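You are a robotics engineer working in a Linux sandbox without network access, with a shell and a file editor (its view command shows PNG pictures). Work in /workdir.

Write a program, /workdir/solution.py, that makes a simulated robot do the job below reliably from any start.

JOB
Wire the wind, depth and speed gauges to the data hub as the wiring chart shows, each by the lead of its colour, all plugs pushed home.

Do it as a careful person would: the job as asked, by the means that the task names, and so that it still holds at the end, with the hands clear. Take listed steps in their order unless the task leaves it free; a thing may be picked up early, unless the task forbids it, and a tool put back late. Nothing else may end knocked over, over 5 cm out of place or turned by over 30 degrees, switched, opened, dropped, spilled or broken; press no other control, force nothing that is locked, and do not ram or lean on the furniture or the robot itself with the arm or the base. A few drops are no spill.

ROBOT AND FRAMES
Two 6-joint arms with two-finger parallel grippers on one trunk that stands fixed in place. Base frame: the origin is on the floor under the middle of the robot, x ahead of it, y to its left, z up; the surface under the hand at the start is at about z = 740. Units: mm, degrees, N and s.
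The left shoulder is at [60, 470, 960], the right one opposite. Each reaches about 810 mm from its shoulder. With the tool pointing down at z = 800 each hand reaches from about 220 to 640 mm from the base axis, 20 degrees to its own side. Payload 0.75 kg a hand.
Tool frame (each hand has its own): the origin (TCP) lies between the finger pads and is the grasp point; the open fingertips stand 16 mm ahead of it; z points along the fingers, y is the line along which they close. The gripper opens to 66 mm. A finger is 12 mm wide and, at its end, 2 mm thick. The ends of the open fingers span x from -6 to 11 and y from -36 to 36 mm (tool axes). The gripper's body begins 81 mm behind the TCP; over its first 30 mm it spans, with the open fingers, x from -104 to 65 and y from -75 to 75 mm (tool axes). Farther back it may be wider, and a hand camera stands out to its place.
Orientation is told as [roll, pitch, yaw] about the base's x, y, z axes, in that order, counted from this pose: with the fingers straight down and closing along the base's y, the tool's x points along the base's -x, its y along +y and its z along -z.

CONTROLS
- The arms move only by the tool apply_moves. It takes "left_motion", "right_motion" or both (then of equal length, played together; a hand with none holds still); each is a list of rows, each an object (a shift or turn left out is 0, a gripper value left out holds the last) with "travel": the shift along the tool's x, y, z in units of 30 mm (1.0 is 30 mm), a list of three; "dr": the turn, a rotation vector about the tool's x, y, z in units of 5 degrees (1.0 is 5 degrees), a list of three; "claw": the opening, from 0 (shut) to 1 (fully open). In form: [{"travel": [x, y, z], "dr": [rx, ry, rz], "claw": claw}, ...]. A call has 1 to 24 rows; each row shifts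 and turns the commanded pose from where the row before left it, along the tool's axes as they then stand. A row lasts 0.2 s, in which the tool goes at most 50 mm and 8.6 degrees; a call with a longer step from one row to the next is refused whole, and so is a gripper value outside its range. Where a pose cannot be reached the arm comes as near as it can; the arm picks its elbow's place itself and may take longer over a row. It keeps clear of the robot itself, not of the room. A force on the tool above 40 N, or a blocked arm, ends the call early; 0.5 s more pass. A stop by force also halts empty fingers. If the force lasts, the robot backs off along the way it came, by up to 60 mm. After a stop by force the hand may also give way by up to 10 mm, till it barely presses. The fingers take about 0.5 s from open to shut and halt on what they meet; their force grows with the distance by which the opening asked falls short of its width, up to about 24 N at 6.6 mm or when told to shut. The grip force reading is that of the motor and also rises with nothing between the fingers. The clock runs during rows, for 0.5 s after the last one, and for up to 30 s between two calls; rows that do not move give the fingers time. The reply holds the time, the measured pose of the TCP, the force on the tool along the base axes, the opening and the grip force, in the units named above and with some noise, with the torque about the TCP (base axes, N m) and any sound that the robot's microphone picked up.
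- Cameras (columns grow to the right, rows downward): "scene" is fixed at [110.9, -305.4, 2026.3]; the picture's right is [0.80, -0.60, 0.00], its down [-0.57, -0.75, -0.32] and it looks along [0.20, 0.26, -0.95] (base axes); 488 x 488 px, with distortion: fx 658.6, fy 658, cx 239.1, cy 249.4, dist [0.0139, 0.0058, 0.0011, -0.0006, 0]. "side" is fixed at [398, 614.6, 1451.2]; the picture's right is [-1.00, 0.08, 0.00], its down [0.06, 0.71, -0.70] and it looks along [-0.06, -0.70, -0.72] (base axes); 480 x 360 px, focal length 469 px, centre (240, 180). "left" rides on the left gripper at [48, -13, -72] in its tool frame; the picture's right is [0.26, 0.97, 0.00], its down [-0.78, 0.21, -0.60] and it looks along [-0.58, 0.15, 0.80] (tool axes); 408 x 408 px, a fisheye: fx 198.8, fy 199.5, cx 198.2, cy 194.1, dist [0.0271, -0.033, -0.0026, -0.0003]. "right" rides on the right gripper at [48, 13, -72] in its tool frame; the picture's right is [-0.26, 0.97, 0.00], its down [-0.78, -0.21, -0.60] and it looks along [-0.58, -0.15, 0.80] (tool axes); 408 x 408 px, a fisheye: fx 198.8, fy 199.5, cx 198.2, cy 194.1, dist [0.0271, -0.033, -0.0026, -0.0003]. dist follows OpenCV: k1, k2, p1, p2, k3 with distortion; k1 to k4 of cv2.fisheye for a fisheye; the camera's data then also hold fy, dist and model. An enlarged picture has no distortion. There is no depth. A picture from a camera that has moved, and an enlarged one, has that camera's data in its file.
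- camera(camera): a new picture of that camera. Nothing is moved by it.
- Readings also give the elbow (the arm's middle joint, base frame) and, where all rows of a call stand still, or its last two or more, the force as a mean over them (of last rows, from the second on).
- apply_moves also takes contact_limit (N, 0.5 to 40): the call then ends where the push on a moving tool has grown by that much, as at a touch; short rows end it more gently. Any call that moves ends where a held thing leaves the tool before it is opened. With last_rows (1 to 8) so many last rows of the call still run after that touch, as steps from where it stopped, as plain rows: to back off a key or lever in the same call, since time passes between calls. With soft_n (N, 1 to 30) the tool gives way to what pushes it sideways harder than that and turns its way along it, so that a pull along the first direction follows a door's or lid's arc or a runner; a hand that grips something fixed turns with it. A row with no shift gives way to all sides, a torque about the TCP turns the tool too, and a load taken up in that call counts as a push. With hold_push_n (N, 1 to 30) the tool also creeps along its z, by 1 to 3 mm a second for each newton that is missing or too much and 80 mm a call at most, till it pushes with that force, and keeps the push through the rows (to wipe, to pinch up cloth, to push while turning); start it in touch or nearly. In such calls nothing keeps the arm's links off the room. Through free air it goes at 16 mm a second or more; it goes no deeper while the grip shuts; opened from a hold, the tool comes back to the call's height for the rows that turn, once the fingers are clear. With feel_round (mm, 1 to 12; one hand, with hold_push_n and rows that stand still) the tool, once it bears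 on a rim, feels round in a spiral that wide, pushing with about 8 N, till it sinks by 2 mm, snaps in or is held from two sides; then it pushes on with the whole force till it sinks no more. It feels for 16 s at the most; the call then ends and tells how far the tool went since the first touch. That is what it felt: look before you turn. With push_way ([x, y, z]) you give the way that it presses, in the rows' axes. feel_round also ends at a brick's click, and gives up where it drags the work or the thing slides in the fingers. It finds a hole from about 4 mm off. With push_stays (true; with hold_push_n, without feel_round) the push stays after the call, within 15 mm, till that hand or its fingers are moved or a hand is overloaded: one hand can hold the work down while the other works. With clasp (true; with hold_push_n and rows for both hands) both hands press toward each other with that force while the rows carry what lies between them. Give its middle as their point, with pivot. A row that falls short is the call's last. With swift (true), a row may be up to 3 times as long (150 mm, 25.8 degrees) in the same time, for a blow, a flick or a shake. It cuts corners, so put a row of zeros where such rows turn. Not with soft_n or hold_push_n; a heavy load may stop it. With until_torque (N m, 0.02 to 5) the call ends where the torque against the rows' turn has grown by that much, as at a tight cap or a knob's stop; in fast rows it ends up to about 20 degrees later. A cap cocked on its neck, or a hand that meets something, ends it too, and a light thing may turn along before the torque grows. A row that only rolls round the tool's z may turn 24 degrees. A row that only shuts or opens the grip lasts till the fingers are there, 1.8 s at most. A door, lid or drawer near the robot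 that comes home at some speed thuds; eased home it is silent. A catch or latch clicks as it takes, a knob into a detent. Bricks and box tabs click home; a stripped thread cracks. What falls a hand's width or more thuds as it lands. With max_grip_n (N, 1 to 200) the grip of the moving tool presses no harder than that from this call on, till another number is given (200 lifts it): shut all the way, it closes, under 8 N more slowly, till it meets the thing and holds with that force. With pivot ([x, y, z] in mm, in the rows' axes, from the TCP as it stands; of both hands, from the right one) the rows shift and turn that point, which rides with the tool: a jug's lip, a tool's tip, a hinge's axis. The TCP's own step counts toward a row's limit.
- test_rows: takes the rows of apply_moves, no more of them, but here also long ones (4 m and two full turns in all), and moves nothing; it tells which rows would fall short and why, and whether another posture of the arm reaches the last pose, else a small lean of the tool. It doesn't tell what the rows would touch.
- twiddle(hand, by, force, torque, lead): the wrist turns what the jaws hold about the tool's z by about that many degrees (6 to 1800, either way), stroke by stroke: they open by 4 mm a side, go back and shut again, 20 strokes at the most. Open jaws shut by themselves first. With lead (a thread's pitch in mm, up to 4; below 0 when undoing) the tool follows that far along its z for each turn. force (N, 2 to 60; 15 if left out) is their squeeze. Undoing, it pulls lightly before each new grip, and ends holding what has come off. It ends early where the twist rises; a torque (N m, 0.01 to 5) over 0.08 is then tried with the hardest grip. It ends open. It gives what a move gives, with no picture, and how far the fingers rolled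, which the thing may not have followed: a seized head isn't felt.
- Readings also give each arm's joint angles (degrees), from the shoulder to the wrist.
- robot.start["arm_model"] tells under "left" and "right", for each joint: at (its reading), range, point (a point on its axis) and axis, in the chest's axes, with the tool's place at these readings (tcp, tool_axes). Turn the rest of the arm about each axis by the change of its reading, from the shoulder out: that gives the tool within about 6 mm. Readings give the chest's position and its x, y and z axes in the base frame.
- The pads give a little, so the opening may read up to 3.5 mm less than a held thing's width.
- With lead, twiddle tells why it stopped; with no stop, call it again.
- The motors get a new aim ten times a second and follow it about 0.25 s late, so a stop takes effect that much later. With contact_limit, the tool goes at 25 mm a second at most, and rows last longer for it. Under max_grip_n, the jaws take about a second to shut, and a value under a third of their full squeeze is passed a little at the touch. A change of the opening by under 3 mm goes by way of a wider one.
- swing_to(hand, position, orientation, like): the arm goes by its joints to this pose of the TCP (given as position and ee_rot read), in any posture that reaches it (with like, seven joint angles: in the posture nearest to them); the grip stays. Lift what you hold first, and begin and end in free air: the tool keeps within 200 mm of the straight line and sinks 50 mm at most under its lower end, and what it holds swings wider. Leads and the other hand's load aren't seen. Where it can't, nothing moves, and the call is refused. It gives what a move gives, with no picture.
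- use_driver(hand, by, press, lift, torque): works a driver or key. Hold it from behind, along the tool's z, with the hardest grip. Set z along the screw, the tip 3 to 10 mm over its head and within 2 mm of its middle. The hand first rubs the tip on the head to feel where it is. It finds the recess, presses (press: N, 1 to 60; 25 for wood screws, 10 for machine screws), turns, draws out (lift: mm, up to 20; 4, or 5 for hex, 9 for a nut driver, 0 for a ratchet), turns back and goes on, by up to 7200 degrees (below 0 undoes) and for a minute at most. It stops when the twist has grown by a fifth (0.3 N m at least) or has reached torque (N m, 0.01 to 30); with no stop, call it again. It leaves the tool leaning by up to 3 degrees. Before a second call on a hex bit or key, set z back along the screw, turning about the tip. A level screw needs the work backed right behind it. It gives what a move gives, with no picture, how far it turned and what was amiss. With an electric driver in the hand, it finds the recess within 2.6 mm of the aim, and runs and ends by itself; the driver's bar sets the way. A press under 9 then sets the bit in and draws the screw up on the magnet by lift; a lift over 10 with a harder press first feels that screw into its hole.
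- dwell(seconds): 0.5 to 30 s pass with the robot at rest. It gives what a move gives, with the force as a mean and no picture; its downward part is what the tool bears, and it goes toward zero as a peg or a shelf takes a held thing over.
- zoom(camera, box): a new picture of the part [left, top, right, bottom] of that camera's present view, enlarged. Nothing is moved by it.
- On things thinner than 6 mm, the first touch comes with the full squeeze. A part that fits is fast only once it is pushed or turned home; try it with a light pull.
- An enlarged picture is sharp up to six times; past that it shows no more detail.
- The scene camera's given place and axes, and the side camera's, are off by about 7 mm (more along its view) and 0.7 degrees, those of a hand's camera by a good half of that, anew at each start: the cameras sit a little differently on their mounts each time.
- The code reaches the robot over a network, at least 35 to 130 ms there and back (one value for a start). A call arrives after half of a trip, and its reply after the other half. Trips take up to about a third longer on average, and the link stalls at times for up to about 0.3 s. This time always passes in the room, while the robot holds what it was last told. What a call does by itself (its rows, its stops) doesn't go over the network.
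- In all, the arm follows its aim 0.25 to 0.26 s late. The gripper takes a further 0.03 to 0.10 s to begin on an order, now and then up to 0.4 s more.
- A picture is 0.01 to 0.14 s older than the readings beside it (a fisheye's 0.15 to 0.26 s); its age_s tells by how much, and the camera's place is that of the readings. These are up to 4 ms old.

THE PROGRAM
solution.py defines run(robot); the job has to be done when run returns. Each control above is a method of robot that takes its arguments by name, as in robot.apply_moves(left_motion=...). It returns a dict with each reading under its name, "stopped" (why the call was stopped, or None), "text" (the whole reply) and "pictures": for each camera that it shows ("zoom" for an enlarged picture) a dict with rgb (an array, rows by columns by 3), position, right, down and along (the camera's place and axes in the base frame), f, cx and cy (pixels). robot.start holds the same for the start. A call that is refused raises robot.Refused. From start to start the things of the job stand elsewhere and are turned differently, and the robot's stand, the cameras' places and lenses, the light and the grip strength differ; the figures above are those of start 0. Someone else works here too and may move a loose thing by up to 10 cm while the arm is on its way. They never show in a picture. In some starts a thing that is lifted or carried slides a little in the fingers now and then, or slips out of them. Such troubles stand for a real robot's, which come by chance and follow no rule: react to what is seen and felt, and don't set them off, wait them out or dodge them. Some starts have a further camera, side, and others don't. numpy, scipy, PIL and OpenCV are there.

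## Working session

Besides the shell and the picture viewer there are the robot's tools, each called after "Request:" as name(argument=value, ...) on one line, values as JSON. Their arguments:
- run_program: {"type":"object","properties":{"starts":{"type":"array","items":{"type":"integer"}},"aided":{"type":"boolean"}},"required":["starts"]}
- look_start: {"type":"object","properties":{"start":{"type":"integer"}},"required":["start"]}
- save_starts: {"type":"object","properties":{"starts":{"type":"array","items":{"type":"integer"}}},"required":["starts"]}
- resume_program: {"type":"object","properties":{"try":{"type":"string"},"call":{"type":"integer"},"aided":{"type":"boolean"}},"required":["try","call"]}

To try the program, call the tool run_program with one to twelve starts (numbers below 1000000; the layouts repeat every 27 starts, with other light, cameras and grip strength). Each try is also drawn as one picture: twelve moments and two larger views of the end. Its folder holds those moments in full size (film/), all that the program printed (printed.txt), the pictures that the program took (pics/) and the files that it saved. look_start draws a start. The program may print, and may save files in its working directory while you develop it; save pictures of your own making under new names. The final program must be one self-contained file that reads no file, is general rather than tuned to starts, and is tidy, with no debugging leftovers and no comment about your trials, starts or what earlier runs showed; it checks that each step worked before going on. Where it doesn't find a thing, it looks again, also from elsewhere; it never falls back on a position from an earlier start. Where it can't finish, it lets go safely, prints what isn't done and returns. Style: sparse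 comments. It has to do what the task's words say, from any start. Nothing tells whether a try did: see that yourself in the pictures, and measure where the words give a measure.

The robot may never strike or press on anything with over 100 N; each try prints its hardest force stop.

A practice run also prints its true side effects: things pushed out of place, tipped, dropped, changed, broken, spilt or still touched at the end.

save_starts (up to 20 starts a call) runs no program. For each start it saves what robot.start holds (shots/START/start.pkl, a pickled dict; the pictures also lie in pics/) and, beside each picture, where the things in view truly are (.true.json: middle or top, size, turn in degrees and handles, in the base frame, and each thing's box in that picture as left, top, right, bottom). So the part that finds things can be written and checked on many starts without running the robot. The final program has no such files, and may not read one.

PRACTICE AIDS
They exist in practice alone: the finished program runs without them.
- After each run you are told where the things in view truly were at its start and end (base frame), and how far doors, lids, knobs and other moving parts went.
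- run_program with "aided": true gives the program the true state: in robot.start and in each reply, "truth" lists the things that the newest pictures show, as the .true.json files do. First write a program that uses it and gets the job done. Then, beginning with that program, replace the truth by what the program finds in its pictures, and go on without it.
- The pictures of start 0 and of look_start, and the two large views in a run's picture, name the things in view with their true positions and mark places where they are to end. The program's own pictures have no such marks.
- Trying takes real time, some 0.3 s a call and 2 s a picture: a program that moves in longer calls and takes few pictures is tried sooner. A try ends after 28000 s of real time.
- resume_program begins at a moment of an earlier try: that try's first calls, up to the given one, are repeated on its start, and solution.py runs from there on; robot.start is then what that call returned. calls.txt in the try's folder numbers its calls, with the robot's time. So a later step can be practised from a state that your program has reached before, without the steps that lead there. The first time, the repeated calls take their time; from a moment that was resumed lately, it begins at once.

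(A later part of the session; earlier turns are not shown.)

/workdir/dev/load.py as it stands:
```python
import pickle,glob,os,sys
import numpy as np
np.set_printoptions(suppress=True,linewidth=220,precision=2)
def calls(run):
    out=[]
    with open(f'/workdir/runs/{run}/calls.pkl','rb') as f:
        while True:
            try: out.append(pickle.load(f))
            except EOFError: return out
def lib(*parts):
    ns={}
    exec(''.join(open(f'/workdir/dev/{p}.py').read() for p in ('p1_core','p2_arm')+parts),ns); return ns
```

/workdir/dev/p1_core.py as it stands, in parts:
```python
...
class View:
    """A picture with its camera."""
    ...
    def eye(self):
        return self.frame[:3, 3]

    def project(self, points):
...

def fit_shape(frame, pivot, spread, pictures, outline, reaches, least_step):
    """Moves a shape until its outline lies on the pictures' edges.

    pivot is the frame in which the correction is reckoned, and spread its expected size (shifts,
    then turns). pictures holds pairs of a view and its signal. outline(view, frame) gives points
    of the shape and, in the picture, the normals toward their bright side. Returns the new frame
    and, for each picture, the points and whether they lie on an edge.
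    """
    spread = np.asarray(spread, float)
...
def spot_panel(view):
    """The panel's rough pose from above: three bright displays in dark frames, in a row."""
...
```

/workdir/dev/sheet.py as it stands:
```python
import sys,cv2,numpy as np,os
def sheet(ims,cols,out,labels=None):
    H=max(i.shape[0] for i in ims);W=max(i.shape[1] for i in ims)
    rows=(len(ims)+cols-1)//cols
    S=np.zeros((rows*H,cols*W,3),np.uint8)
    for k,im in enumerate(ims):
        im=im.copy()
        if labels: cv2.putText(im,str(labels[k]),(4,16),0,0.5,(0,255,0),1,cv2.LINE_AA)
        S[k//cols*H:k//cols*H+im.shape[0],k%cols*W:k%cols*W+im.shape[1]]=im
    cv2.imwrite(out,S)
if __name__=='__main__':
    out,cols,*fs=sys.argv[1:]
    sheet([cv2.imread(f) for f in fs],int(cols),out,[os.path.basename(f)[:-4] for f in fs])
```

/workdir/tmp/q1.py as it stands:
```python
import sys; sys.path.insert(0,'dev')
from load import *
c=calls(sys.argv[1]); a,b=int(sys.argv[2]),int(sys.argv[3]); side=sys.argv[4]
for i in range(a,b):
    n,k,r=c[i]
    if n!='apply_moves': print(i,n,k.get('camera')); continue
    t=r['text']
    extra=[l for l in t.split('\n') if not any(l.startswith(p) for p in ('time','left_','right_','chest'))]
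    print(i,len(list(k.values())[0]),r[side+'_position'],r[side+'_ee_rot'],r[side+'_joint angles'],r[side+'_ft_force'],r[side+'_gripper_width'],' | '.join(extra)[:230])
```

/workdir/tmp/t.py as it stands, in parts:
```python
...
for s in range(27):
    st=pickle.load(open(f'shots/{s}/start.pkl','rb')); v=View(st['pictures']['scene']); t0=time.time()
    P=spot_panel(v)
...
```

```bash
cd /workdir; cat > tmp/q2.py <<'E'
import sys; sys.path.insert(0,'dev')
from load import *
import glob
for run in sorted(glob.glob('runs/01[345]*')):
    c=calls(run.split('/')[1]); best={}
    for i,(n,k,r) in enumerate(c):
        if n!='apply_moves': continue
        s='left' if 'left_motion' in k else 'right'
        e=np.array(r[s+'_elbow']); d=np.hypot(*e[:2])
        if "robot's body" in r['text']: print(run,i,s,e,round(d,1),r[s+'_joint angles'][:2])
        elif d<best.get(s,(1e9,))[0]: best[s]=(round(d,1),i,e,r[s+'_joint angles'][:2])
    print(run,best)
E
python3 tmp/q2.py; python3 tmp/q1.py 015_start1 44 60 right | cut -c1-200
```

```text
runs/013_start0 {'left': (np.float64(296.5), 138, array([ 202. ,  217.1, 1055.9]), [60.7, 60.4]), 'right': (np.float64(298.8), 34, array([ 191.9, -229. , 1095.2]), [61.2, 52.7])}
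runs/014_start0 {'left': (np.float64(255.4), 228, array([ 165.1,  194.9, 1044.1]), [69.0, 62.8]), 'right': (np.float64(287.4), 38, array([ 174.9, -228. , 1106.9]), [64.6, 50.1])}
runs/014_start5 {'left': (np.float64(269.7), 200, array([ 162.8,  215. , 1094. ]), [68.1, 52.8]), 'right': (np.float64(270.9), 55, array([ 165.9, -214.1, 1089.9]), [67.5, 53.6])}
runs/014_start8 {'left': (np.float64(267.9), 276, array([ 169.9,  207.1, 1070.1]), [67.3, 57.8]), 'right': (np.float64(295.0), 55, array([ 161.1, -247.1, 1143.1]), [65.6, 42.0])}
runs/015_start0 {'left': (np.float64(318.8), 255, array([ 199. ,  249.1, 1120.1]), [57.8, 47.3]), 'right': (np.float64(292.2), 242, array([ 200.1, -212.9, 1048.8]), [61.4, 61.9])}
runs/015_start1 {'left': (np.float64(295.1), 250, array([ 176. ,  236.9, 1120. ]), [63.5, 47.1]), 'right': (np.float64(294.1), 38, array([ 178.1, -234.1, 1113.9]), [63.3, 48.5])}
runs/015_start11 {'left': (np.float64(256.7), 155, array([ 161.1,  199.9, 1063.1]), [69.5, 59.0]), 'right': (np.float64(245.3), 247, array([ 153.9, -191. , 1044. ]), [71.4, 62.8])}
runs/015_start2 {'left': (np.float64(287.2), 130, array([ 180.8,  223.1, 1093. ]), [63.9, 52.9]), 'right': (np.float64(302.7), 117, array([ 172.2, -248.9, 1140. ]), [63.1, 42.8])}
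runs/015_start6 250 left [ 135.9  190.1 1056.1] 233.7 [74.8, 60.5]
runs/015_start6 264 left [ 123.9  190.  1066. ] 226.8 [77.1, 58.6]
runs/015_start6 284 left [ 103.   194.9 1088. ] 220.4 [81.1, 54.1]
runs/015_start6 294 left [  91.   201.  1103.1] 220.6 [83.4, 50.9]
runs/015_start6 303 left [  80.7  205.1 1112.2] 220.4 [85.4, 49.0]
runs/015_start6 312 left [  99.1  204.  1106. ] 226.8 [81.7, 50.3]
runs/015_start6 321 left [  62.   204.  1109.9] 213.2 [89.6, 49.4]
runs/015_start6 330 left [  52.   204.9 1112. ] 211.4 [91.6, 48.9]
runs/015_start6 339 left [  42.8  202.1 1106. ] 206.6 [93.7, 50.2]
runs/015_start6 358 left [  61.   203.  1110.1] 212.0 [89.8, 49.5]
runs/015_start6 367 left [  50.9  205.  1112. ] 211.2 [92.0, 49.0]
runs/015_start6 {'left': (np.float64(206.6), 340, array([  43.1,  202.1, 1106.9]), [93.7, 50.2]), 'right': (np.float64(300.9), 42, array([ 171.9, -247. , 1138. ]), [63.3, 43.3])}
runs/015_start9 {'left': (np.float64(241.5), 191, array([ 154.1,  186. , 1025. ]), [71.8, 66.5]), 'right': (np.float64(287.6), 38, array([ 175.1, -228.1, 1107.1]), [64.6, 50.0])}
44 19 [407.5, -212.1, 808.6] [0.3, -12.6, -2.8] [40.5, 24.7, 0.0, 108.2, -13.5, 38.5, 53.1] [1.4, 1.0, 3.6] 27.8 right joints allow a turn about the tool's z of: [120.0, -230.0]
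45 camera right
46 5 [407.2, -205.2, 784.8] [0.8, -12.0, -4.0] [40.9, 28.5, 0.0, 107.3, -13.4, 35.9, 55.1] [-5.2, -4.3, 3.1] 27.8 right joints allow a turn about the tool's z of: [120.0, -230.0]
47 zoom right
48 2 [406.1, -200.2, 776.4] [1.6, -12.2, -4.1] [41.4, 29.7, 0.0, 107.4, -13.5, 34.0, 55.9] [1.5, 0.3, 2.7] 27.8 right joints allow a turn about the tool's z of: [120.0, -230.0]
49 5 [401.4, -201.8, 757.2] [0.9, -11.6, -4.1] [41.6, 32.1, 0.0, 107.8, -14.3, 32.2, 57.2] [-5.1, -5.2, 11.4] 27.2 right joints allow a turn about the tool's z of: [110.0, -230.0]
50 1 [401.1, -198.4, 757.1] [1.3, -11.9, -4.0] [42.0, 32.2, 0.0, 107.7, -14.6, 31.7, 57.7] [-3.8, -1.8, 9.0] 14.8 right joints allow a turn about the tool's z of: [110.0, -230.0]
51 6 [401.4, -199.0, 785.7] [0.8, -11.6, -4.0] [42.0, 28.4, 0.0, 107.2, -13.1, 36.5, 55.9] [-1.2, 0.1, -6.2] 14.8 right joints allow a turn about the tool's z of: [120.0, -230.0]
52 15 [360.2, -238.5, 767.8] [0.0, -11.9, -33.2] [43.7, 26.3, 0.0, 116.5, -19.8, 36.0, 92.8] [1.5, 0.5, 2.3] 14.8 right joints allow a turn about the tool's z of: [80.0, -270.0]
53 4 [358.7, -239.5, 756.9] [-0.6, -11.8, -33.0] [43.8, 28.1, 0.0, 116.4, -20.5, 35.1, 93.6] [-6.4, -5.9, 12.8] 14.8 right joints allow a turn about the tool's z of: [80.0, -270.0]
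54 1 [358.8, -239.4, 756.9] [-0.6, -11.9, -33.0] [43.8, 28.1, 0.0, 116.4, -20.5, 35.1, 93.6] [-7.3, -6.5, 13.9] 14.8 right joints allow a turn about the tool's z of: [80.0, -270.0]
55 1 [359.2, -239.3, 757.0] [-0.7, -11.9, -32.7] [43.8, 28.1, 0.0, 116.4, -20.7, 35.2, 93.5] [0.2, 0.9, 5.3] 21.2 right joints allow a turn about the tool's z of: [80.0, -270.0] | stops so far: 1, the
56 2 [359.2, -239.2, 756.9] [-0.6, -11.9, -32.8] [43.8, 28.1, 0.0, 116.4, -20.6, 35.0, 93.5] [1.5, 2.1, 5.8] 20.9 right joints allow a turn about the tool's z of: [80.0, -270.0] | stops so far: 1, the
57 1 [359.2, -239.3, 756.9] [-0.5, -11.9, -32.8] [43.8, 28.1, 0.0, 116.4, -20.6, 35.0, 93.5] [2.4, 2.4, 5.5] 20.9 right joints allow a turn about the tool's z of: [80.0, -270.0] | stops so far: 1, the
58 1 [358.1, -240.9, 757.3] [-0.7, -11.9, -32.9] [43.7, 27.9, 0.0, 116.7, -20.7, 35.1, 93.6] [-0.9, 0.0, 8.5] 26.9 right joints allow a turn about the tool's z of: [80.0, -270.0] | stops so far: 1, th
59 6 [358.4, -240.7, 809.1] [-0.6, -12.0, -33.3] [43.8, 20.2, 0.0, 116.1, -17.4, 43.0, 89.8] [-1.0, -1.4, -5.2] 27.9 right joints allow a turn about the tool's z of: [80.0, -260.0] | stops so far: 1, 
```

```bash
cd /workdir; ls runs/015_start1/ runs/015_start1/dbg | head -60; python3 dev/sheet.py tmp/a.png 2 runs/015_start1/dbg/top044.png runs/015_start1/dbg/top063.png
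```

```text
runs/015_start1/:
calls.pkl
calls.txt
dbg
film
film.png
log.txt
pics
printed.txt
solution.py

runs/015_start1/dbg:
005_001_display0.jpg
005_001_display1.jpg
014_002_panel0.jpg
024_003_panel0.jpg
031_010_plug0.jpg
048_017_plug0.jpg
067_024_plug0.jpg
074_025_panel0.jpg
074_025_panel1.jpg
074_026_plug0.jpg
077_027_panel0.jpg
077_027_panel1.jpg
077_028_plug0.jpg
088_029_panel0.jpg
088_029_panel1.jpg
088_030_plug0.jpg
099_037_plug0.jpg
106_038_panel0.jpg
106_038_panel1.jpg
106_039_plug0.jpg
109_040_panel0.jpg
109_040_panel1.jpg
109_041_plug0.jpg
121_042_panel0.jpg
121_042_panel1.jpg
121_043_plug0.jpg
131_050_plug0.jpg
148_057_plug0.jpg
155_058_panel0.jpg
155_058_panel1.jpg
155_059_plug0.jpg
158_060_panel0.jpg
158_060_panel1.jpg
158_061_plug0.jpg
172_062_panel0.jpg
172_062_panel1.jpg
172_063_plug0.jpg
183_070_plug0.jpg
190_071_panel0.jpg
190_071_panel1.jpg
190_072_plug0.jpg
193_073_panel0.jpg
193_073_panel1.jpg
193_074_plug0.jpg
196_075_panel0.jpg
196_075_panel1.jpg
196_076_plug0.jpg
203_077_panel0.jpg
```

View /workdir/runs/015_start1/dbg/005_001_display1.jpg

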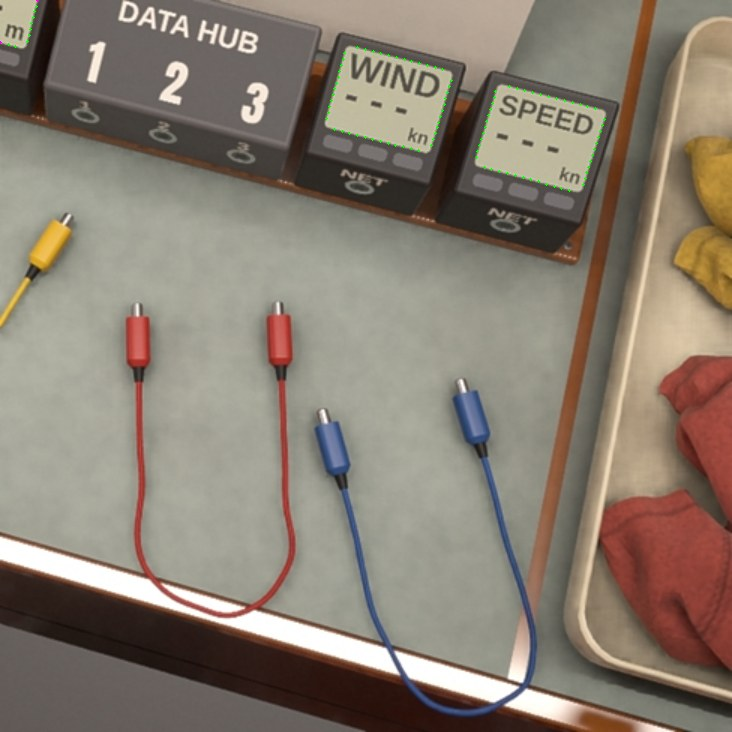

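```bash
cd /workdir; python3 dev/sheet.py tmp/a.png 2 shots/1/pics/000_scene.png shots/1/pics/000_left.png shots/1/pics/000_right.png runs/015_start1/dbg/014_002_panel0.jpg; python3 -c "
import json;[print(t) for t in (lambda d: d if isinstance(d,list) else d.get('things',d))(json.load(open('shots/1/pics/000_scene.true.json')))]" | cut -c1-260 | head -30; python3 -c "
import PIL; from PIL import ImageFont, features; print(PIL.__version__, features.check('freetype2'), ImageFont.load_default(20))"
```

```text
{'name': 'yellow lead', 'centre': [342.0, 185.0, 743.0], 'corners': [[277.0, 168.0, 742.0], [413.0, 116.0, 748.0], [439.0, 208.0, 748.0], [305.0, 237.0, 742.0]], 'top_z': 748.0, 'box': [151, 214, 224, 293]}
{'name': 'yellow plug', 'centre': [463.0, 201.0, 748.0], 'size': [16.0, 16.0, 55.0], 'yaw': -106.0, 'tilt': 90, 'foot_top_z': [740.0, 756.0], 'box': [184, 202, 197, 216]}
{'name': 'yellow plug', 'centre': [437.0, 109.0, 748.0], 'size': [16.0, 16.0, 55.0], 'yaw': -106.0, 'tilt': 90, 'foot_top_z': [740.0, 756.0], 'box': [224, 216, 238, 238]}
{'name': 'red lead', 'centre': [293.0, -47.0, 743.0], 'corners': [[236.0, -24.0, 742.0], [248.0, -95.0, 742.0], [391.0, -68.0, 748.0], [364.0, 24.0, 748.0]], 'top_z': 748.0, 'box': [258, 271, 311, 349]}
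{'name': 'red plug', 'centre': [388.0, 31.0, 748.0], 'size': [16.0, 16.0, 55.0], 'yaw': -73.0, 'tilt': 90, 'foot_top_z': [740.0, 756.0], 'box': [255, 245, 263, 272]}
{'name': 'red plug', 'centre': [415.0, -61.0, 748.0], 'size': [16.0, 16.0, 55.0], 'yaw': -73.0, 'tilt': 90, 'foot_top_z': [740.0, 756.0], 'box': [301, 244, 310, 271]}
{'name': 'blue lead', 'centre': [276.0, -209.0, 743.0], 'corners': [[212.0, -207.0, 742.0], [242.0, -267.0, 742.0], [376.0, -209.0, 748.0], [330.0, -125.0, 748.0]], 'top_z': 748.0, 'box': [326, 295, 390, 381]}
{'name': 'blue plug', 'centre': [353.0, -112.0, 748.0], 'size': [16.0, 16.0, 55.0], 'yaw': -61.0, 'tilt': 90, 'foot_top_z': [740.0, 756.0], 'box': [317, 280, 329, 307]}
{'name': 'blue plug', 'centre': [399.0, -197.0, 748.0], 'size': [16.0, 16.0, 55.0], 'yaw': -61.0, 'tilt': 90, 'foot_top_z': [740.0, 756.0], 'box': [363, 280, 375, 296]}
{'name': 'scrap tray', 'centre': [320.0, 335.0, 752.0], 'size': [120.0, 120.0, 25.0], 'yaw': -90.0, 'tilt': 0, 'foot_top_z': [740.0, 765.0], 'box': [71, 223, 146, 284]}
{'name': 'new filter element', 'centre': [500.0, 328.0, 776.0], 'size': [54.0, 54.0, 72.0], 'yaw': -90.0, 'tilt': 0, 'foot_top_z': [740.0, 812.0], 'box': [124, 150, 141, 157]}
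{'name': 'red t-shirt', 'centre': [365.0, -409.0, 767.0], 'corners': [[275.0, -486.0, 754.0], [471.0, -480.0, 755.0], [481.0, -330.0, 748.0], [317.0, -308.0, 750.0]], 'top_z': 815.0, 'own_corners': [[393.0, -422.0, 746.0], [404.0, -399.0, 746.0], [354.0, -317.
{'name': 'washing basket', 'centre': [488.0, -398.0, 765.0], 'size': [244.0, 456.0, 50.0], 'yaw': -90.0, 'tilt': 0, 'foot_top_z': [740.0, 790.0], 'box': [398, 151, 490, 387]}
{'name': 'yellow t-shirt', 'centre': [593.0, -392.0, 778.0], 'corners': [[492.0, -389.0, 782.0], [635.0, -494.0, 745.0], [701.0, -397.0, 746.0], [544.0, -308.0, 748.0]], 'top_z': 859.0, 'own_corners': [[610.0, -370.0, 745.0], [602.0, -421.0, 746.0], [630.0, -4
12.3.0 True <PIL.ImageFont.FreeTypeFont object at 0x7ffba5799940>
```

View /workdir/tmp/a.png

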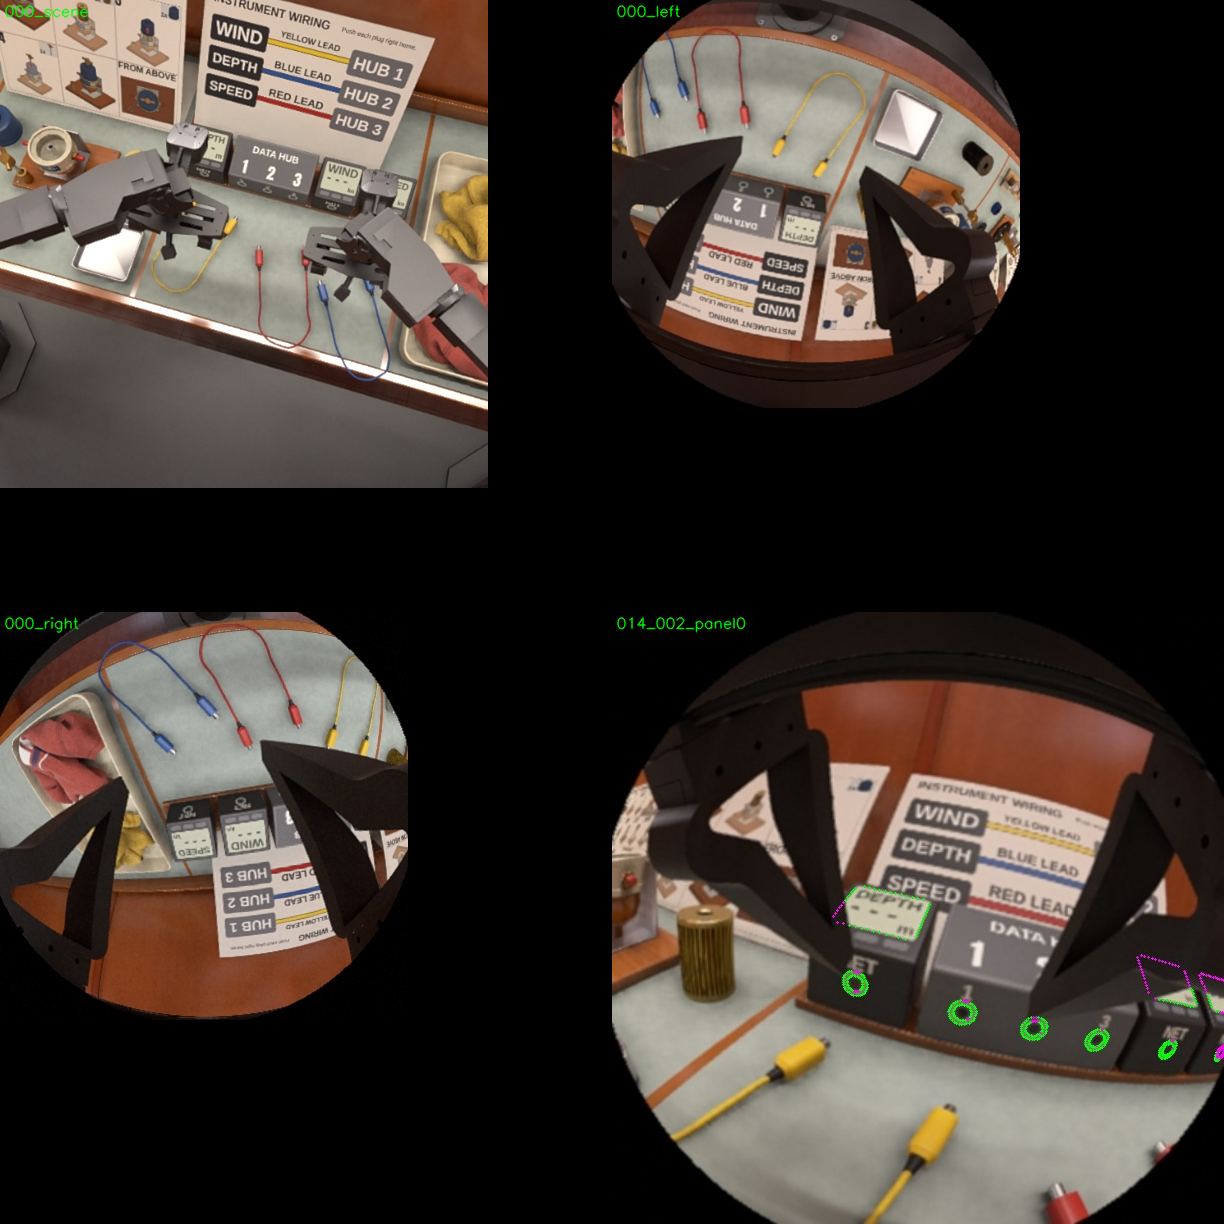

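```bash
cd /workdir; cat > tmp/q3.py <<'E'
import sys; sys.path.insert(0,'dev')
from load import *
import json
L=lib(); globals().update(L)
ims=[]
for s in range(27):
    d=json.load(open(f'shots/{s}/pics/000_scene.true.json')); d=d if isinstance(d,list) else d.get('things',d)
    ch=[t for t in d if 'chart' in t['name']]; hub=[t for t in d if 'hub' in t['name'] or 'panel' in t['name']]
    if s==0: print(ch,hub,[t['name'] for t in d])
    print(s,[(t['centre'],t['yaw'],t['box']) for t in ch],[(t['centre'],t.get('yaw')) for t in hub][:1])
E
python3 tmp/q3.py | cut -c1-1500
```

```text
[] [] ['yellow lead', 'yellow plug', 'yellow plug', 'red lead', 'red plug', 'red plug', 'blue lead', 'blue plug', 'blue plug', 'scrap tray', 'new filter element', 'red t-shirt', 'washing basket', 'yellow t-shirt']
0 [] []
1 [] []
2 [] []
3 [([721.0, 10.0, 873.0], -88.0, [283, -1, 490, 235])] []
4 [([721.0, 58.0, 873.0], -89.0, [219, 0, 462, 204])] []
5 [] []
6 [] []
7 [] []
8 [] []
9 [] []
10 [([716.0, -45.0, 873.0], -90.0, [232, -1, 478, 195])] []
11 [] []
12 [] []
13 [] []
14 [] []
15 [([724.0, -79.0, 873.0], -92.0, [351, 182, 490, 487])] []
16 [] []
17 [] []
18 [] []
19 [([721.0, 15.0, 873.0], -89.0, [219, -1, 471, 187])] []
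20 [([726.0, 0.0, 873.0], -90.0, [271, 11, 489, 252])] []
21 [([722.0, 111.0, 873.0], -88.0, [-13, 267, 227, 501])] []
22 [([718.0, -1.0, 873.0], -89.0, [168, -1, 426, 140])] []
23 [([720.0, -22.0, 873.0], -89.0, [-2, -2, 254, 180])] []
24 [] []
25 [] []
26 [([721.0, 66.0, 873.0], -89.0, [219, 0, 459, 200])] []
```

```bash
cd /workdir; python3 - <<'E'
import cv2,numpy as np
ims=[]
for s in range(27):
    im=cv2.resize(cv2.imread(f'shots/{s}/pics/000_scene.png'),(270,270),interpolation=cv2.INTER_AREA); cv2.putText(im,str(s),(3,262),0,0.7,(0,255,0),2); ims.append(im)
ims+= [ims[0]*0]*3
cv2.imwrite('tmp/a.png',np.vstack([np.hstack(ims[k:k+6]) for k in range(0,30,6)]))
E
```

```text
(no output)
```

View /workdir/tmp/a.png

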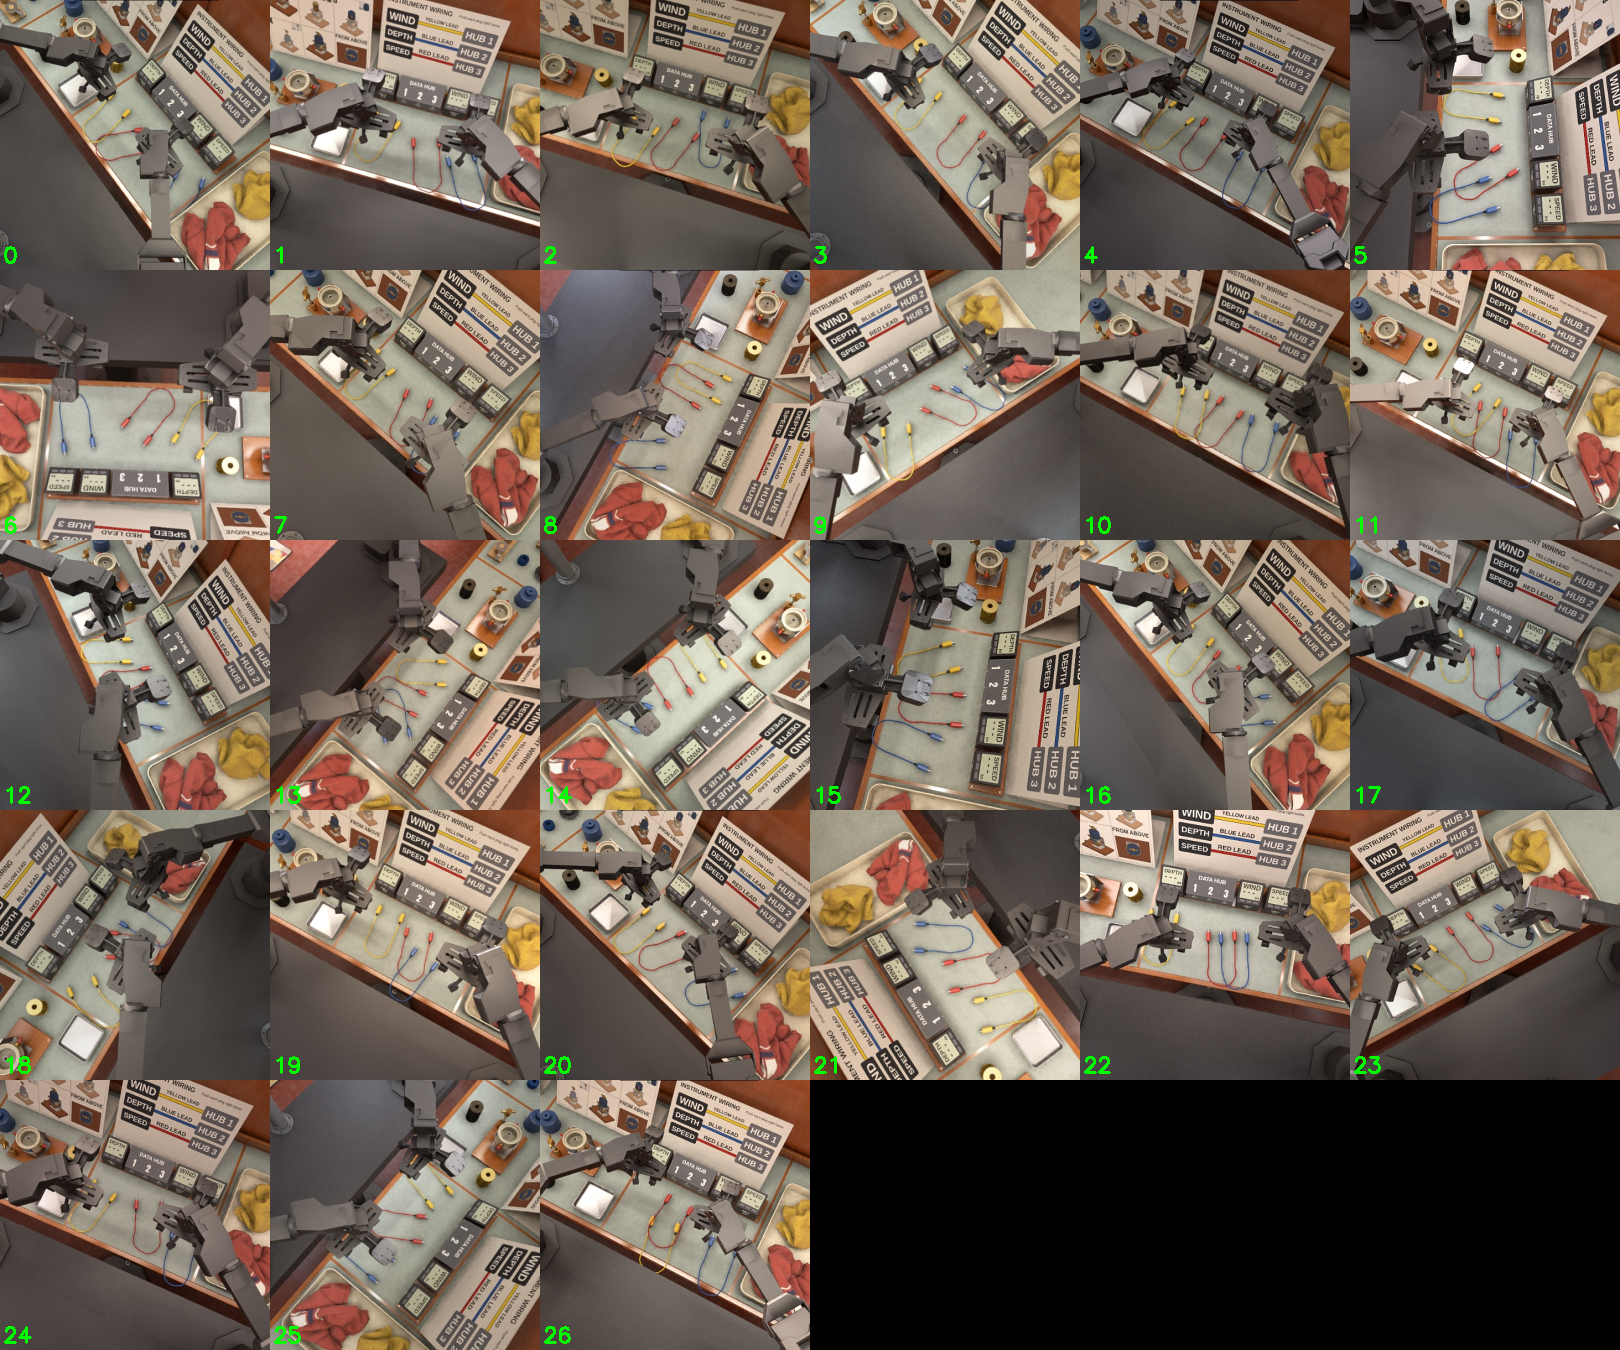

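Request:
save_starts(starts=[100,101,102,103,104,105,106,107,108,109,110,111,112,113,114,115,116,117,118,119])

```text
shots/100: start.pkl, pics/000_scene.true.json, pics/000_right.true.json, pics/000_left.true.json, pics/000_side.true.json
shots/101: start.pkl, pics/000_scene.true.json, pics/000_right.true.json, pics/000_left.true.json, pics/000_side.true.json
shots/102: start.pkl, pics/000_scene.true.json, pics/000_right.true.json, pics/000_left.true.json, pics/000_side.true.json
shots/103: start.pkl, pics/000_scene.true.json, pics/000_right.true.json, pics/000_left.true.json, pics/000_side.true.json
shots/104: start.pkl, pics/000_scene.true.json, pics/000_right.true.json, pics/000_left.true.json, pics/000_side.true.json
shots/105: start.pkl, pics/000_scene.true.json, pics/000_right.true.json, pics/000_left.true.json, pics/000_side.true.json
shots/106: start.pkl, pics/000_scene.true.json, pics/000_right.true.json, pics/000_left.true.json, pics/000_side.true.json
shots/107: start.pkl, pics/000_scene.true.json, pics/000_right.true.json, pics/000_left.true.json, pics/000_side.true.json
shots/108: start.pkl, pics/000_scene.true.json, pics/000_right.true.json, pics/000_left.true.json, pics/000_side.true.json
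shots/109: start.pkl, pics/000_scene.true.json, pics/000_right.true.json, pics/000_left.true.json, pics/000_side.true.json
shots/110: start.pkl, pics/000_scene.true.json, pics/000_right.true.json, pics/000_left.true.json, pics/000_side.true.json
shots/111: start.pkl, pics/000_scene.true.json, pics/000_right.true.json, pics/000_left.true.json, pics/000_side.true.json
shots/112: start.pkl, pics/000_scene.true.json, pics/000_right.true.json, pics/000_left.true.json, pics/000_side.true.json
shots/113: start.pkl, pics/000_scene.true.json, pics/000_right.true.json, pics/000_left.true.json, pics/000_side.true.json
shots/114: start.pkl, pics/000_scene.true.json, pics/000_right.true.json, pics/000_left.true.json, pics/000_side.true.json
shots/115: start.pkl, pics/000_scene.true.json, pics/000_right.true.json, pics/000_left.true.json, pics/000_side.true.json
shots/116: start.pkl, pics/000_scene.true.json, pics/000_right.true.json, pics/000_left.true.json, pics/000_side.true.json
shots/117: start.pkl, pics/000_scene.true.json, pics/000_right.true.json, pics/000_left.true.json, pics/000_side.true.json
shots/118: start.pkl, pics/000_scene.true.json, pics/000_right.true.json, pics/000_left.true.json, pics/000_side.true.json
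shots/119: start.pkl, pics/000_scene.true.json, pics/000_right.true.json, pics/000_left.true.json, pics/000_side.true.json
```

Request:
save_starts(starts=[120,121,122,123,124,125,126,127,128,129,130,131,132,133,134,135,136,137,138,139])

```text
shots/120: start.pkl, pics/000_scene.true.json, pics/000_right.true.json, pics/000_left.true.json, pics/000_side.true.json
shots/121: start.pkl, pics/000_scene.true.json, pics/000_right.true.json, pics/000_left.true.json, pics/000_side.true.json
shots/122: start.pkl, pics/000_scene.true.json, pics/000_right.true.json, pics/000_left.true.json, pics/000_side.true.json
shots/123: start.pkl, pics/000_scene.true.json, pics/000_right.true.json, pics/000_left.true.json, pics/000_side.true.json
shots/124: start.pkl, pics/000_scene.true.json, pics/000_right.true.json, pics/000_left.true.json, pics/000_side.true.json
shots/125: start.pkl, pics/000_scene.true.json, pics/000_right.true.json, pics/000_left.true.json, pics/000_side.true.json
shots/126: start.pkl, pics/000_scene.true.json, pics/000_right.true.json, pics/000_left.true.json, pics/000_side.true.json
shots/127: start.pkl, pics/000_scene.true.json, pics/000_right.true.json, pics/000_left.true.json, pics/000_side.true.json
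shots/128: start.pkl, pics/000_scene.true.json, pics/000_right.true.json, pics/000_left.true.json, pics/000_side.true.json
shots/129: start.pkl, pics/000_scene.true.json, pics/000_right.true.json, pics/000_left.true.json, pics/000_side.true.json
shots/130: start.pkl, pics/000_scene.true.json, pics/000_right.true.json, pics/000_left.true.json, pics/000_side.true.json
shots/131: start.pkl, pics/000_scene.true.json, pics/000_right.true.json, pics/000_left.true.json, pics/000_side.true.json
shots/132: start.pkl, pics/000_scene.true.json, pics/000_right.true.json, pics/000_left.true.json, pics/000_side.true.json
shots/133: start.pkl, pics/000_scene.true.json, pics/000_right.true.json, pics/000_left.true.json, pics/000_side.true.json
shots/134: start.pkl, pics/000_scene.true.json, pics/000_right.true.json, pics/000_left.true.json, pics/000_side.true.json
shots/135: start.pkl, pics/000_scene.true.json, pics/000_right.true.json, pics/000_left.true.json, pics/000_side.true.json
shots/136: start.pkl, pics/000_scene.true.json, pics/000_right.true.json, pics/000_left.true.json, pics/000_side.true.json
shots/137: start.pkl, pics/000_scene.true.json, pics/000_right.true.json, pics/000_left.true.json, pics/000_side.true.json
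shots/138: start.pkl, pics/000_scene.true.json, pics/000_right.true.json, pics/000_left.true.json, pics/000_side.true.json
shots/139: start.pkl, pics/000_scene.true.json, pics/000_right.true.json, pics/000_left.true.json, pics/000_side.true.json
```

```bash
cd /workdir; python3 - <<'E'
import sys; sys.path.insert(0,'dev')
from load import *
import json,cv2
L=lib(); globals().update(L)
ims=[]
for s in list(range(27))+list(range(100,140)):
    st=pickle.load(open(f'shots/{s}/start.pkl','rb')); v=View(st['pictures']['scene'])
    d=json.load(open(f'shots/{s}/pics/000_scene.true.json')); d=d if isinstance(d,list) else d.get('things',d)
    b=[t for t in d if t['name']=='washing basket']
    P=spot_panel(v)
    y0=b[0]['centre'][1]+450 if b else np.nan
    pts=np.array([[525,y0+175,830],[600,y0+175,850],[525,y0-275,830],[600,y0-275,850],[260,y0+220,748],[260,y0-300,748],[470,y0+220,748],[470,y0-310,748]])
    px=v.project(pts); m=np.minimum(px,487-px).min(1)
    if s>=100 or m.min()<10: print(s,s%27,v.eye.round(),round(v.focal[0]),y0,None if P is None else P[:2,3].round(),m.round())
    if s>=100:
        im=cv2.resize(v.rgb[...,::-1],(200,200),interpolation=cv2.INTER_AREA); cv2.putText(im,str(s),(3,192),0,0.6,(0,255,0),2); ims.append(im)
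cv2.imwrite('tmp/a.png',np.vstack([np.hstack(ims[k:k+8]) for k in range(0,40,8)]))
E
```

```text
100 19 [ 238.  -82. 1726.] 482 52.0 [529.  40.] [106.  76.  88.  58. 123. 114. 127. 106.]
101 20 [ 202. -228. 1696.] 471 nan [521.  64.] [nan nan nan nan nan nan nan nan]
102 21 [ 240.  130. 1733.] 478 nan [519. 140.] [nan nan nan nan nan nan nan nan]
103 22 [ 185.   78. 1738.] 497 52.0 [519.  62.] [ 73.  50. 117.  82. 116. 134.  80. 147.]
104 23 [ 240. -132. 1739.] 476 52.0 [511.  52.] [109.  82. 103.  71. 127. 112. 126. 123.]
105 24 [ 220. -230. 1706.] 488 nan [523.  42.] [nan nan nan nan nan nan nan nan]
106 25 [ 194.  169. 1729.] 507 52.0 [523.  60.] [ 70.  34. 122.  97.  71. 154.  90. 144.]
107 26 [  99.  -33. 1705.] 471 102.0 [481. 291.] [147. 113.  92.  77. 120. 122. 167.  98.]
108 0 [ 128.  -17. 1710.] 493 52.0 [ 355. -560.] [136. 132. 120. 116.  99. 122. 118. 114.]
109 1 [ 547.   70. 1741.] 471 52.0 [517.  44.] [108.  68. 108.  86. 105. 166. 125. 117.]
110 2 [ 231. -102. 1729.] 488 52.0 [529.  42.] [104.  73.  92.  62. 117. 115. 126. 110.]
111 3 [ 531.  116. 2072.] 659 nan [523.  54.] [nan nan nan nan nan nan nan nan]
112 4 [  80.   19. 1699.] 481 102.0 [518. 103.] [165. 130. 103.  95. 113. 119. 143. 100.]
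113 5 [-130.  -12. 1490.] 255 nan [563. 115.] [nan nan nan nan nan nan nan nan]
114 6 [ 193.   68. 1723.] 505 102.0 [504.  88.] [135. 126. 110. 108. 108. 107. 119. 103.]
115 7 [  17.  -88. 2033.] 659 52.0 [509.  52.] [148. 112.  91.  77. 114. 126. 155.  91.]
116 8 [ 152. -192. 1712.] 480 2.0 [ 542. -582.] [128.  97.  96.  72. 114. 108. 154. 108.]
117 9 [  67.  776. 1122.] 659 nan [485. 126.] [nan nan nan nan nan nan nan nan]
118 10 [ 171. -130. 1719.] 470 2.0 [519.  10.] [128.  95.  92.  71. 119. 123. 155. 101.]
119 11 [ 124.  -92. 1710.] 473 nan [259. 540.] [nan nan nan nan nan nan nan nan]
120 12 [ 454.  264. 1695.] 557 52.0 [525.  54.] [ 55.  46. 147. 101.  57. 151.  31. 164.]
121 13 [ 132.  -58. 1709.] 484 102.0 [456. 575.] [130.  99.  73.  48. 132. 103. 156.  86.]
122 14 [ 609. -192. 1686.] 559 52.0 [529.  56.] [149. 107.  32.  -1. 149.  45. 170.  32.]
123 15 [ 509.   79. 1717.] 595 nan [537.   8.] [nan nan nan nan nan nan nan nan]
124 16 [ 118.  -58. 1711.] 505 2.0 [527.   4.] [129. 132. 122. 120.  97. 117. 112. 114.]
125 17 [  78. -261. 2037.] 659 nan [507. 110.] [nan nan nan nan nan nan nan nan]
126 18 [  83. -684. 1197.] 659 52.0 [491.  32.] [196. 199. 106.  53.  30. -18. 156.  50.]
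127 19 [ 572.  193. 1686.] 532 nan [517.  44.] [nan nan nan nan nan nan nan nan]
128 20 [ 226. -187. 1711.] 470 nan [517.  48.] [nan nan nan nan nan nan nan nan]
129 21 [  55.  103. 2051.] 659 152.0 [598. 390.] [117. 116. 143. 140.  99. 126. 102. 130.]
130 22 [ 230.   71. 1747.] 496 52.0 [513.  64.] [ 74.  47. 110.  76. 110. 136.  86. 136.]
131 23 [ 222.  140. 1743.] 498 nan [519.  44.] [nan nan nan nan nan nan nan nan]
132 24 [ 548.   90. 1729.] 476 52.0 [539.  72.] [108.  66.  89.  68. 118. 143. 128.  98.]
133 25 [ 493.  153. 1738.] 524 nan [529.  64.] [nan nan nan nan nan nan nan nan]
134 26 [ 583. -119. 1703.] 547 102.0 [535. 106.] [130.  90.  41.   6. 149.  64. 149.  46.]
135 0 [ 506. -123. 1723.] 490 52.0 [531.  66.] [ 98.  65.  76.  38. 153. 111. 112.  91.]
136 1 [  11. -191. 2045.] 659 52.0 [ 621. -428.] [141. 110.  83.  61. 126. 101. 167.  91.]
137 2 [  81.  125. 2055.] 659 52.0 [539.  58.] [ 78.  58. 132.  98. 112. 134.  80. 162.]
138 3 [ 487.  183. 1709.] 477 52.0 [525.  40.] [ 66.  37.  99.  62. 129. 160.  67. 123.]
139 4 [  42.   96. 1686.] 508 nan [537.  78.] [nan nan nan nan nan nan nan nan]
```

View /workdir/tmp/a.png

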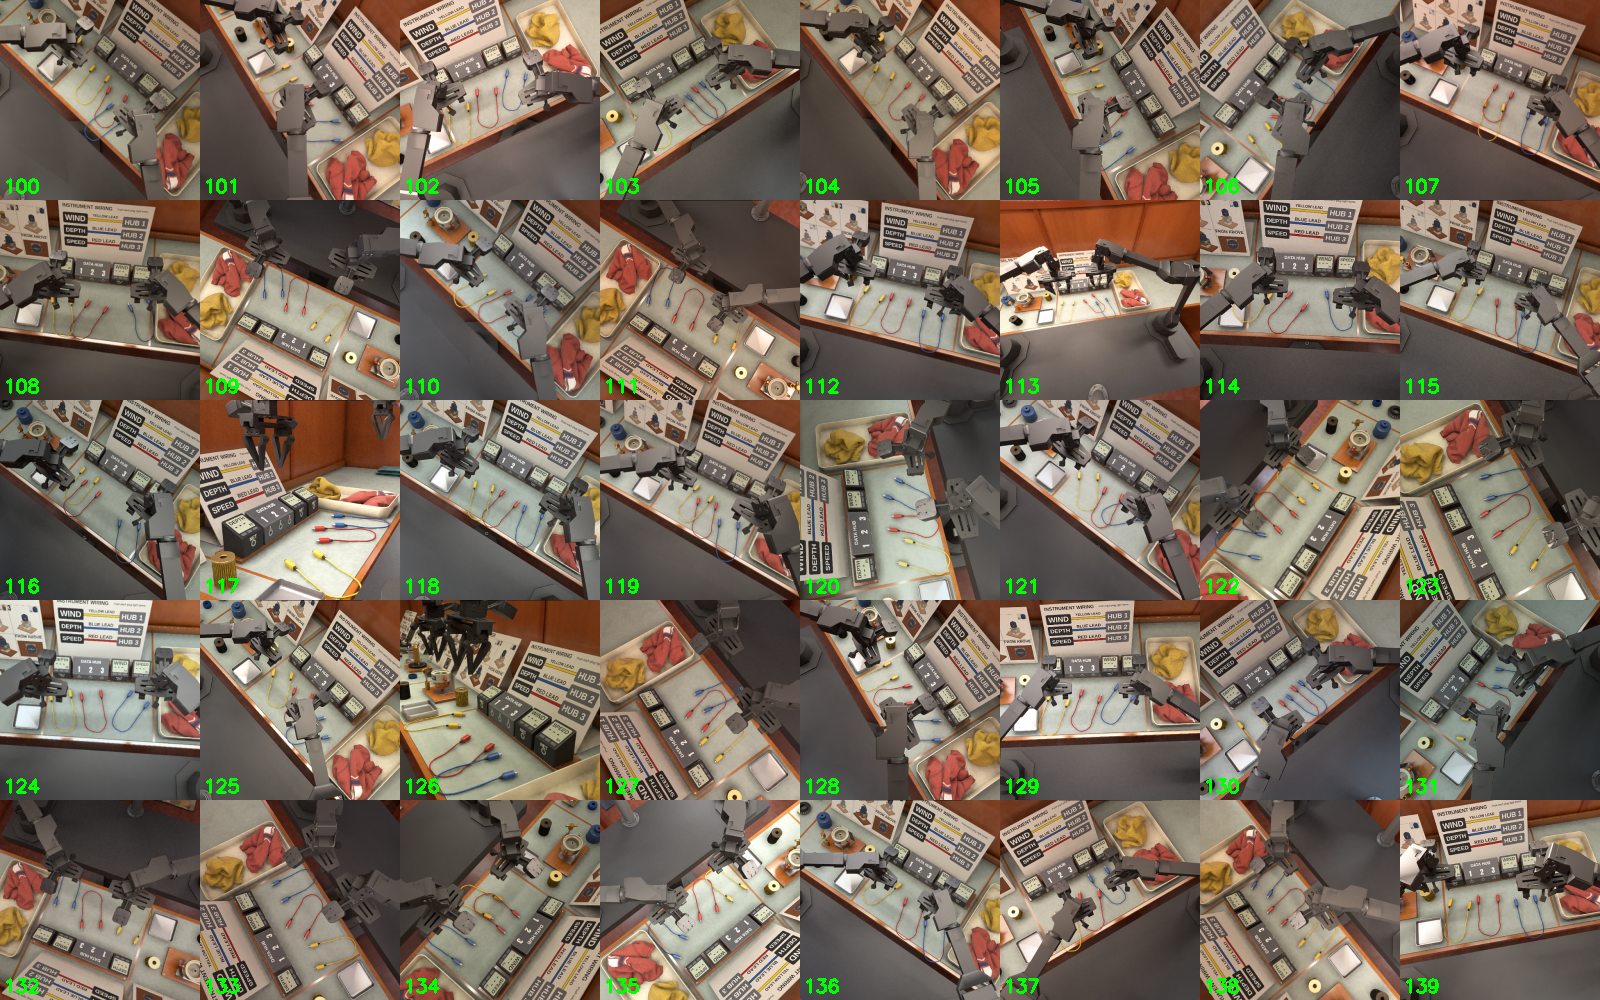

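Request:
save_starts(starts=[140,141,142,143,144,145,146,147,148,149,150,151,152,153,154,155,156,157,158,159])

```text
shots/140: start.pkl, pics/000_scene.true.json, pics/000_right.true.json, pics/000_left.true.json, pics/000_side.true.json
shots/141: start.pkl, pics/000_scene.true.json, pics/000_right.true.json, pics/000_left.true.json, pics/000_side.true.json
shots/142: start.pkl, pics/000_scene.true.json, pics/000_right.true.json, pics/000_left.true.json, pics/000_side.true.json
shots/143: start.pkl, pics/000_scene.true.json, pics/000_right.true.json, pics/000_left.true.json, pics/000_side.true.json
shots/144: start.pkl, pics/000_scene.true.json, pics/000_right.true.json, pics/000_left.true.json, pics/000_side.true.json
shots/145: start.pkl, pics/000_scene.true.json, pics/000_right.true.json, pics/000_left.true.json, pics/000_side.true.json
shots/146: start.pkl, pics/000_scene.true.json, pics/000_right.true.json, pics/000_left.true.json, pics/000_side.true.json
shots/147: start.pkl, pics/000_scene.true.json, pics/000_right.true.json, pics/000_left.true.json, pics/000_side.true.json
shots/148: start.pkl, pics/000_scene.true.json, pics/000_right.true.json, pics/000_left.true.json, pics/000_side.true.json
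shots/149: start.pkl, pics/000_scene.true.json, pics/000_right.true.json, pics/000_left.true.json, pics/000_side.true.json
shots/150: start.pkl, pics/000_scene.true.json, pics/000_right.true.json, pics/000_left.true.json, pics/000_side.true.json
shots/151: start.pkl, pics/000_scene.true.json, pics/000_right.true.json, pics/000_left.true.json, pics/000_side.true.json
shots/152: start.pkl, pics/000_scene.true.json, pics/000_right.true.json, pics/000_left.true.json, pics/000_side.true.json
shots/153: start.pkl, pics/000_scene.true.json, pics/000_right.true.json, pics/000_left.true.json, pics/000_side.true.json
shots/154: start.pkl, pics/000_scene.true.json, pics/000_right.true.json, pics/000_left.true.json, pics/000_side.true.json
shots/155: start.pkl, pics/000_scene.true.json, pics/000_right.true.json, pics/000_left.true.json, pics/000_side.true.json
shots/156: start.pkl, pics/000_scene.true.json, pics/000_right.true.json, pics/000_left.true.json, pics/000_side.true.json
shots/157: start.pkl, pics/000_scene.true.json, pics/000_right.true.json, pics/000_left.true.json, pics/000_side.true.json
shots/158: start.pkl, pics/000_scene.true.json, pics/000_right.true.json, pics/000_left.true.json, pics/000_side.true.json
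shots/159: start.pkl, pics/000_scene.true.json, pics/000_right.true.json, pics/000_left.true.json, pics/000_side.true.json
```

Request:
save_starts(starts=[160,161,162,163,164,165,166,167,168,169,170,171,172,173,174,175,176,177,178,179])

```text
shots/160: start.pkl, pics/000_scene.true.json, pics/000_right.true.json, pics/000_left.true.json, pics/000_side.true.json
shots/161: start.pkl, pics/000_scene.true.json, pics/000_right.true.json, pics/000_left.true.json, pics/000_side.true.json
shots/162: start.pkl, pics/000_scene.true.json, pics/000_right.true.json, pics/000_left.true.json, pics/000_side.true.json
shots/163: start.pkl, pics/000_scene.true.json, pics/000_right.true.json, pics/000_left.true.json, pics/000_side.true.json
shots/164: start.pkl, pics/000_scene.true.json, pics/000_right.true.json, pics/000_left.true.json, pics/000_side.true.json
shots/165: start.pkl, pics/000_scene.true.json, pics/000_right.true.json, pics/000_left.true.json, pics/000_side.true.json
shots/166: start.pkl, pics/000_scene.true.json, pics/000_right.true.json, pics/000_left.true.json, pics/000_side.true.json
shots/167: start.pkl, pics/000_scene.true.json, pics/000_right.true.json, pics/000_left.true.json, pics/000_side.true.json
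shots/168: start.pkl, pics/000_scene.true.json, pics/000_right.true.json, pics/000_left.true.json, pics/000_side.true.json
shots/169: start.pkl, pics/000_scene.true.json, pics/000_right.true.json, pics/000_left.true.json, pics/000_side.true.json
shots/170: start.pkl, pics/000_scene.true.json, pics/000_right.true.json, pics/000_left.true.json, pics/000_side.true.json
shots/171: start.pkl, pics/000_scene.true.json, pics/000_right.true.json, pics/000_left.true.json, pics/000_side.true.json
shots/172: start.pkl, pics/000_scene.true.json, pics/000_right.true.json, pics/000_left.true.json, pics/000_side.true.json
shots/173: start.pkl, pics/000_scene.true.json, pics/000_right.true.json, pics/000_left.true.json, pics/000_side.true.json
shots/174: start.pkl, pics/000_scene.true.json, pics/000_right.true.json, pics/000_left.true.json, pics/000_side.true.json
shots/175: start.pkl, pics/000_scene.true.json, pics/000_right.true.json, pics/000_left.true.json, pics/000_side.true.json
shots/176: start.pkl, pics/000_scene.true.json, pics/000_right.true.json, pics/000_left.true.json, pics/000_side.true.json
shots/177: start.pkl, pics/000_scene.true.json, pics/000_right.true.json, pics/000_left.true.json, pics/000_side.true.json
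shots/178: start.pkl, pics/000_scene.true.json, pics/000_right.true.json, pics/000_left.true.json, pics/000_side.true.json
shots/179: start.pkl, pics/000_scene.true.json, pics/000_right.true.json, pics/000_left.true.json, pics/000_side.true.json
```

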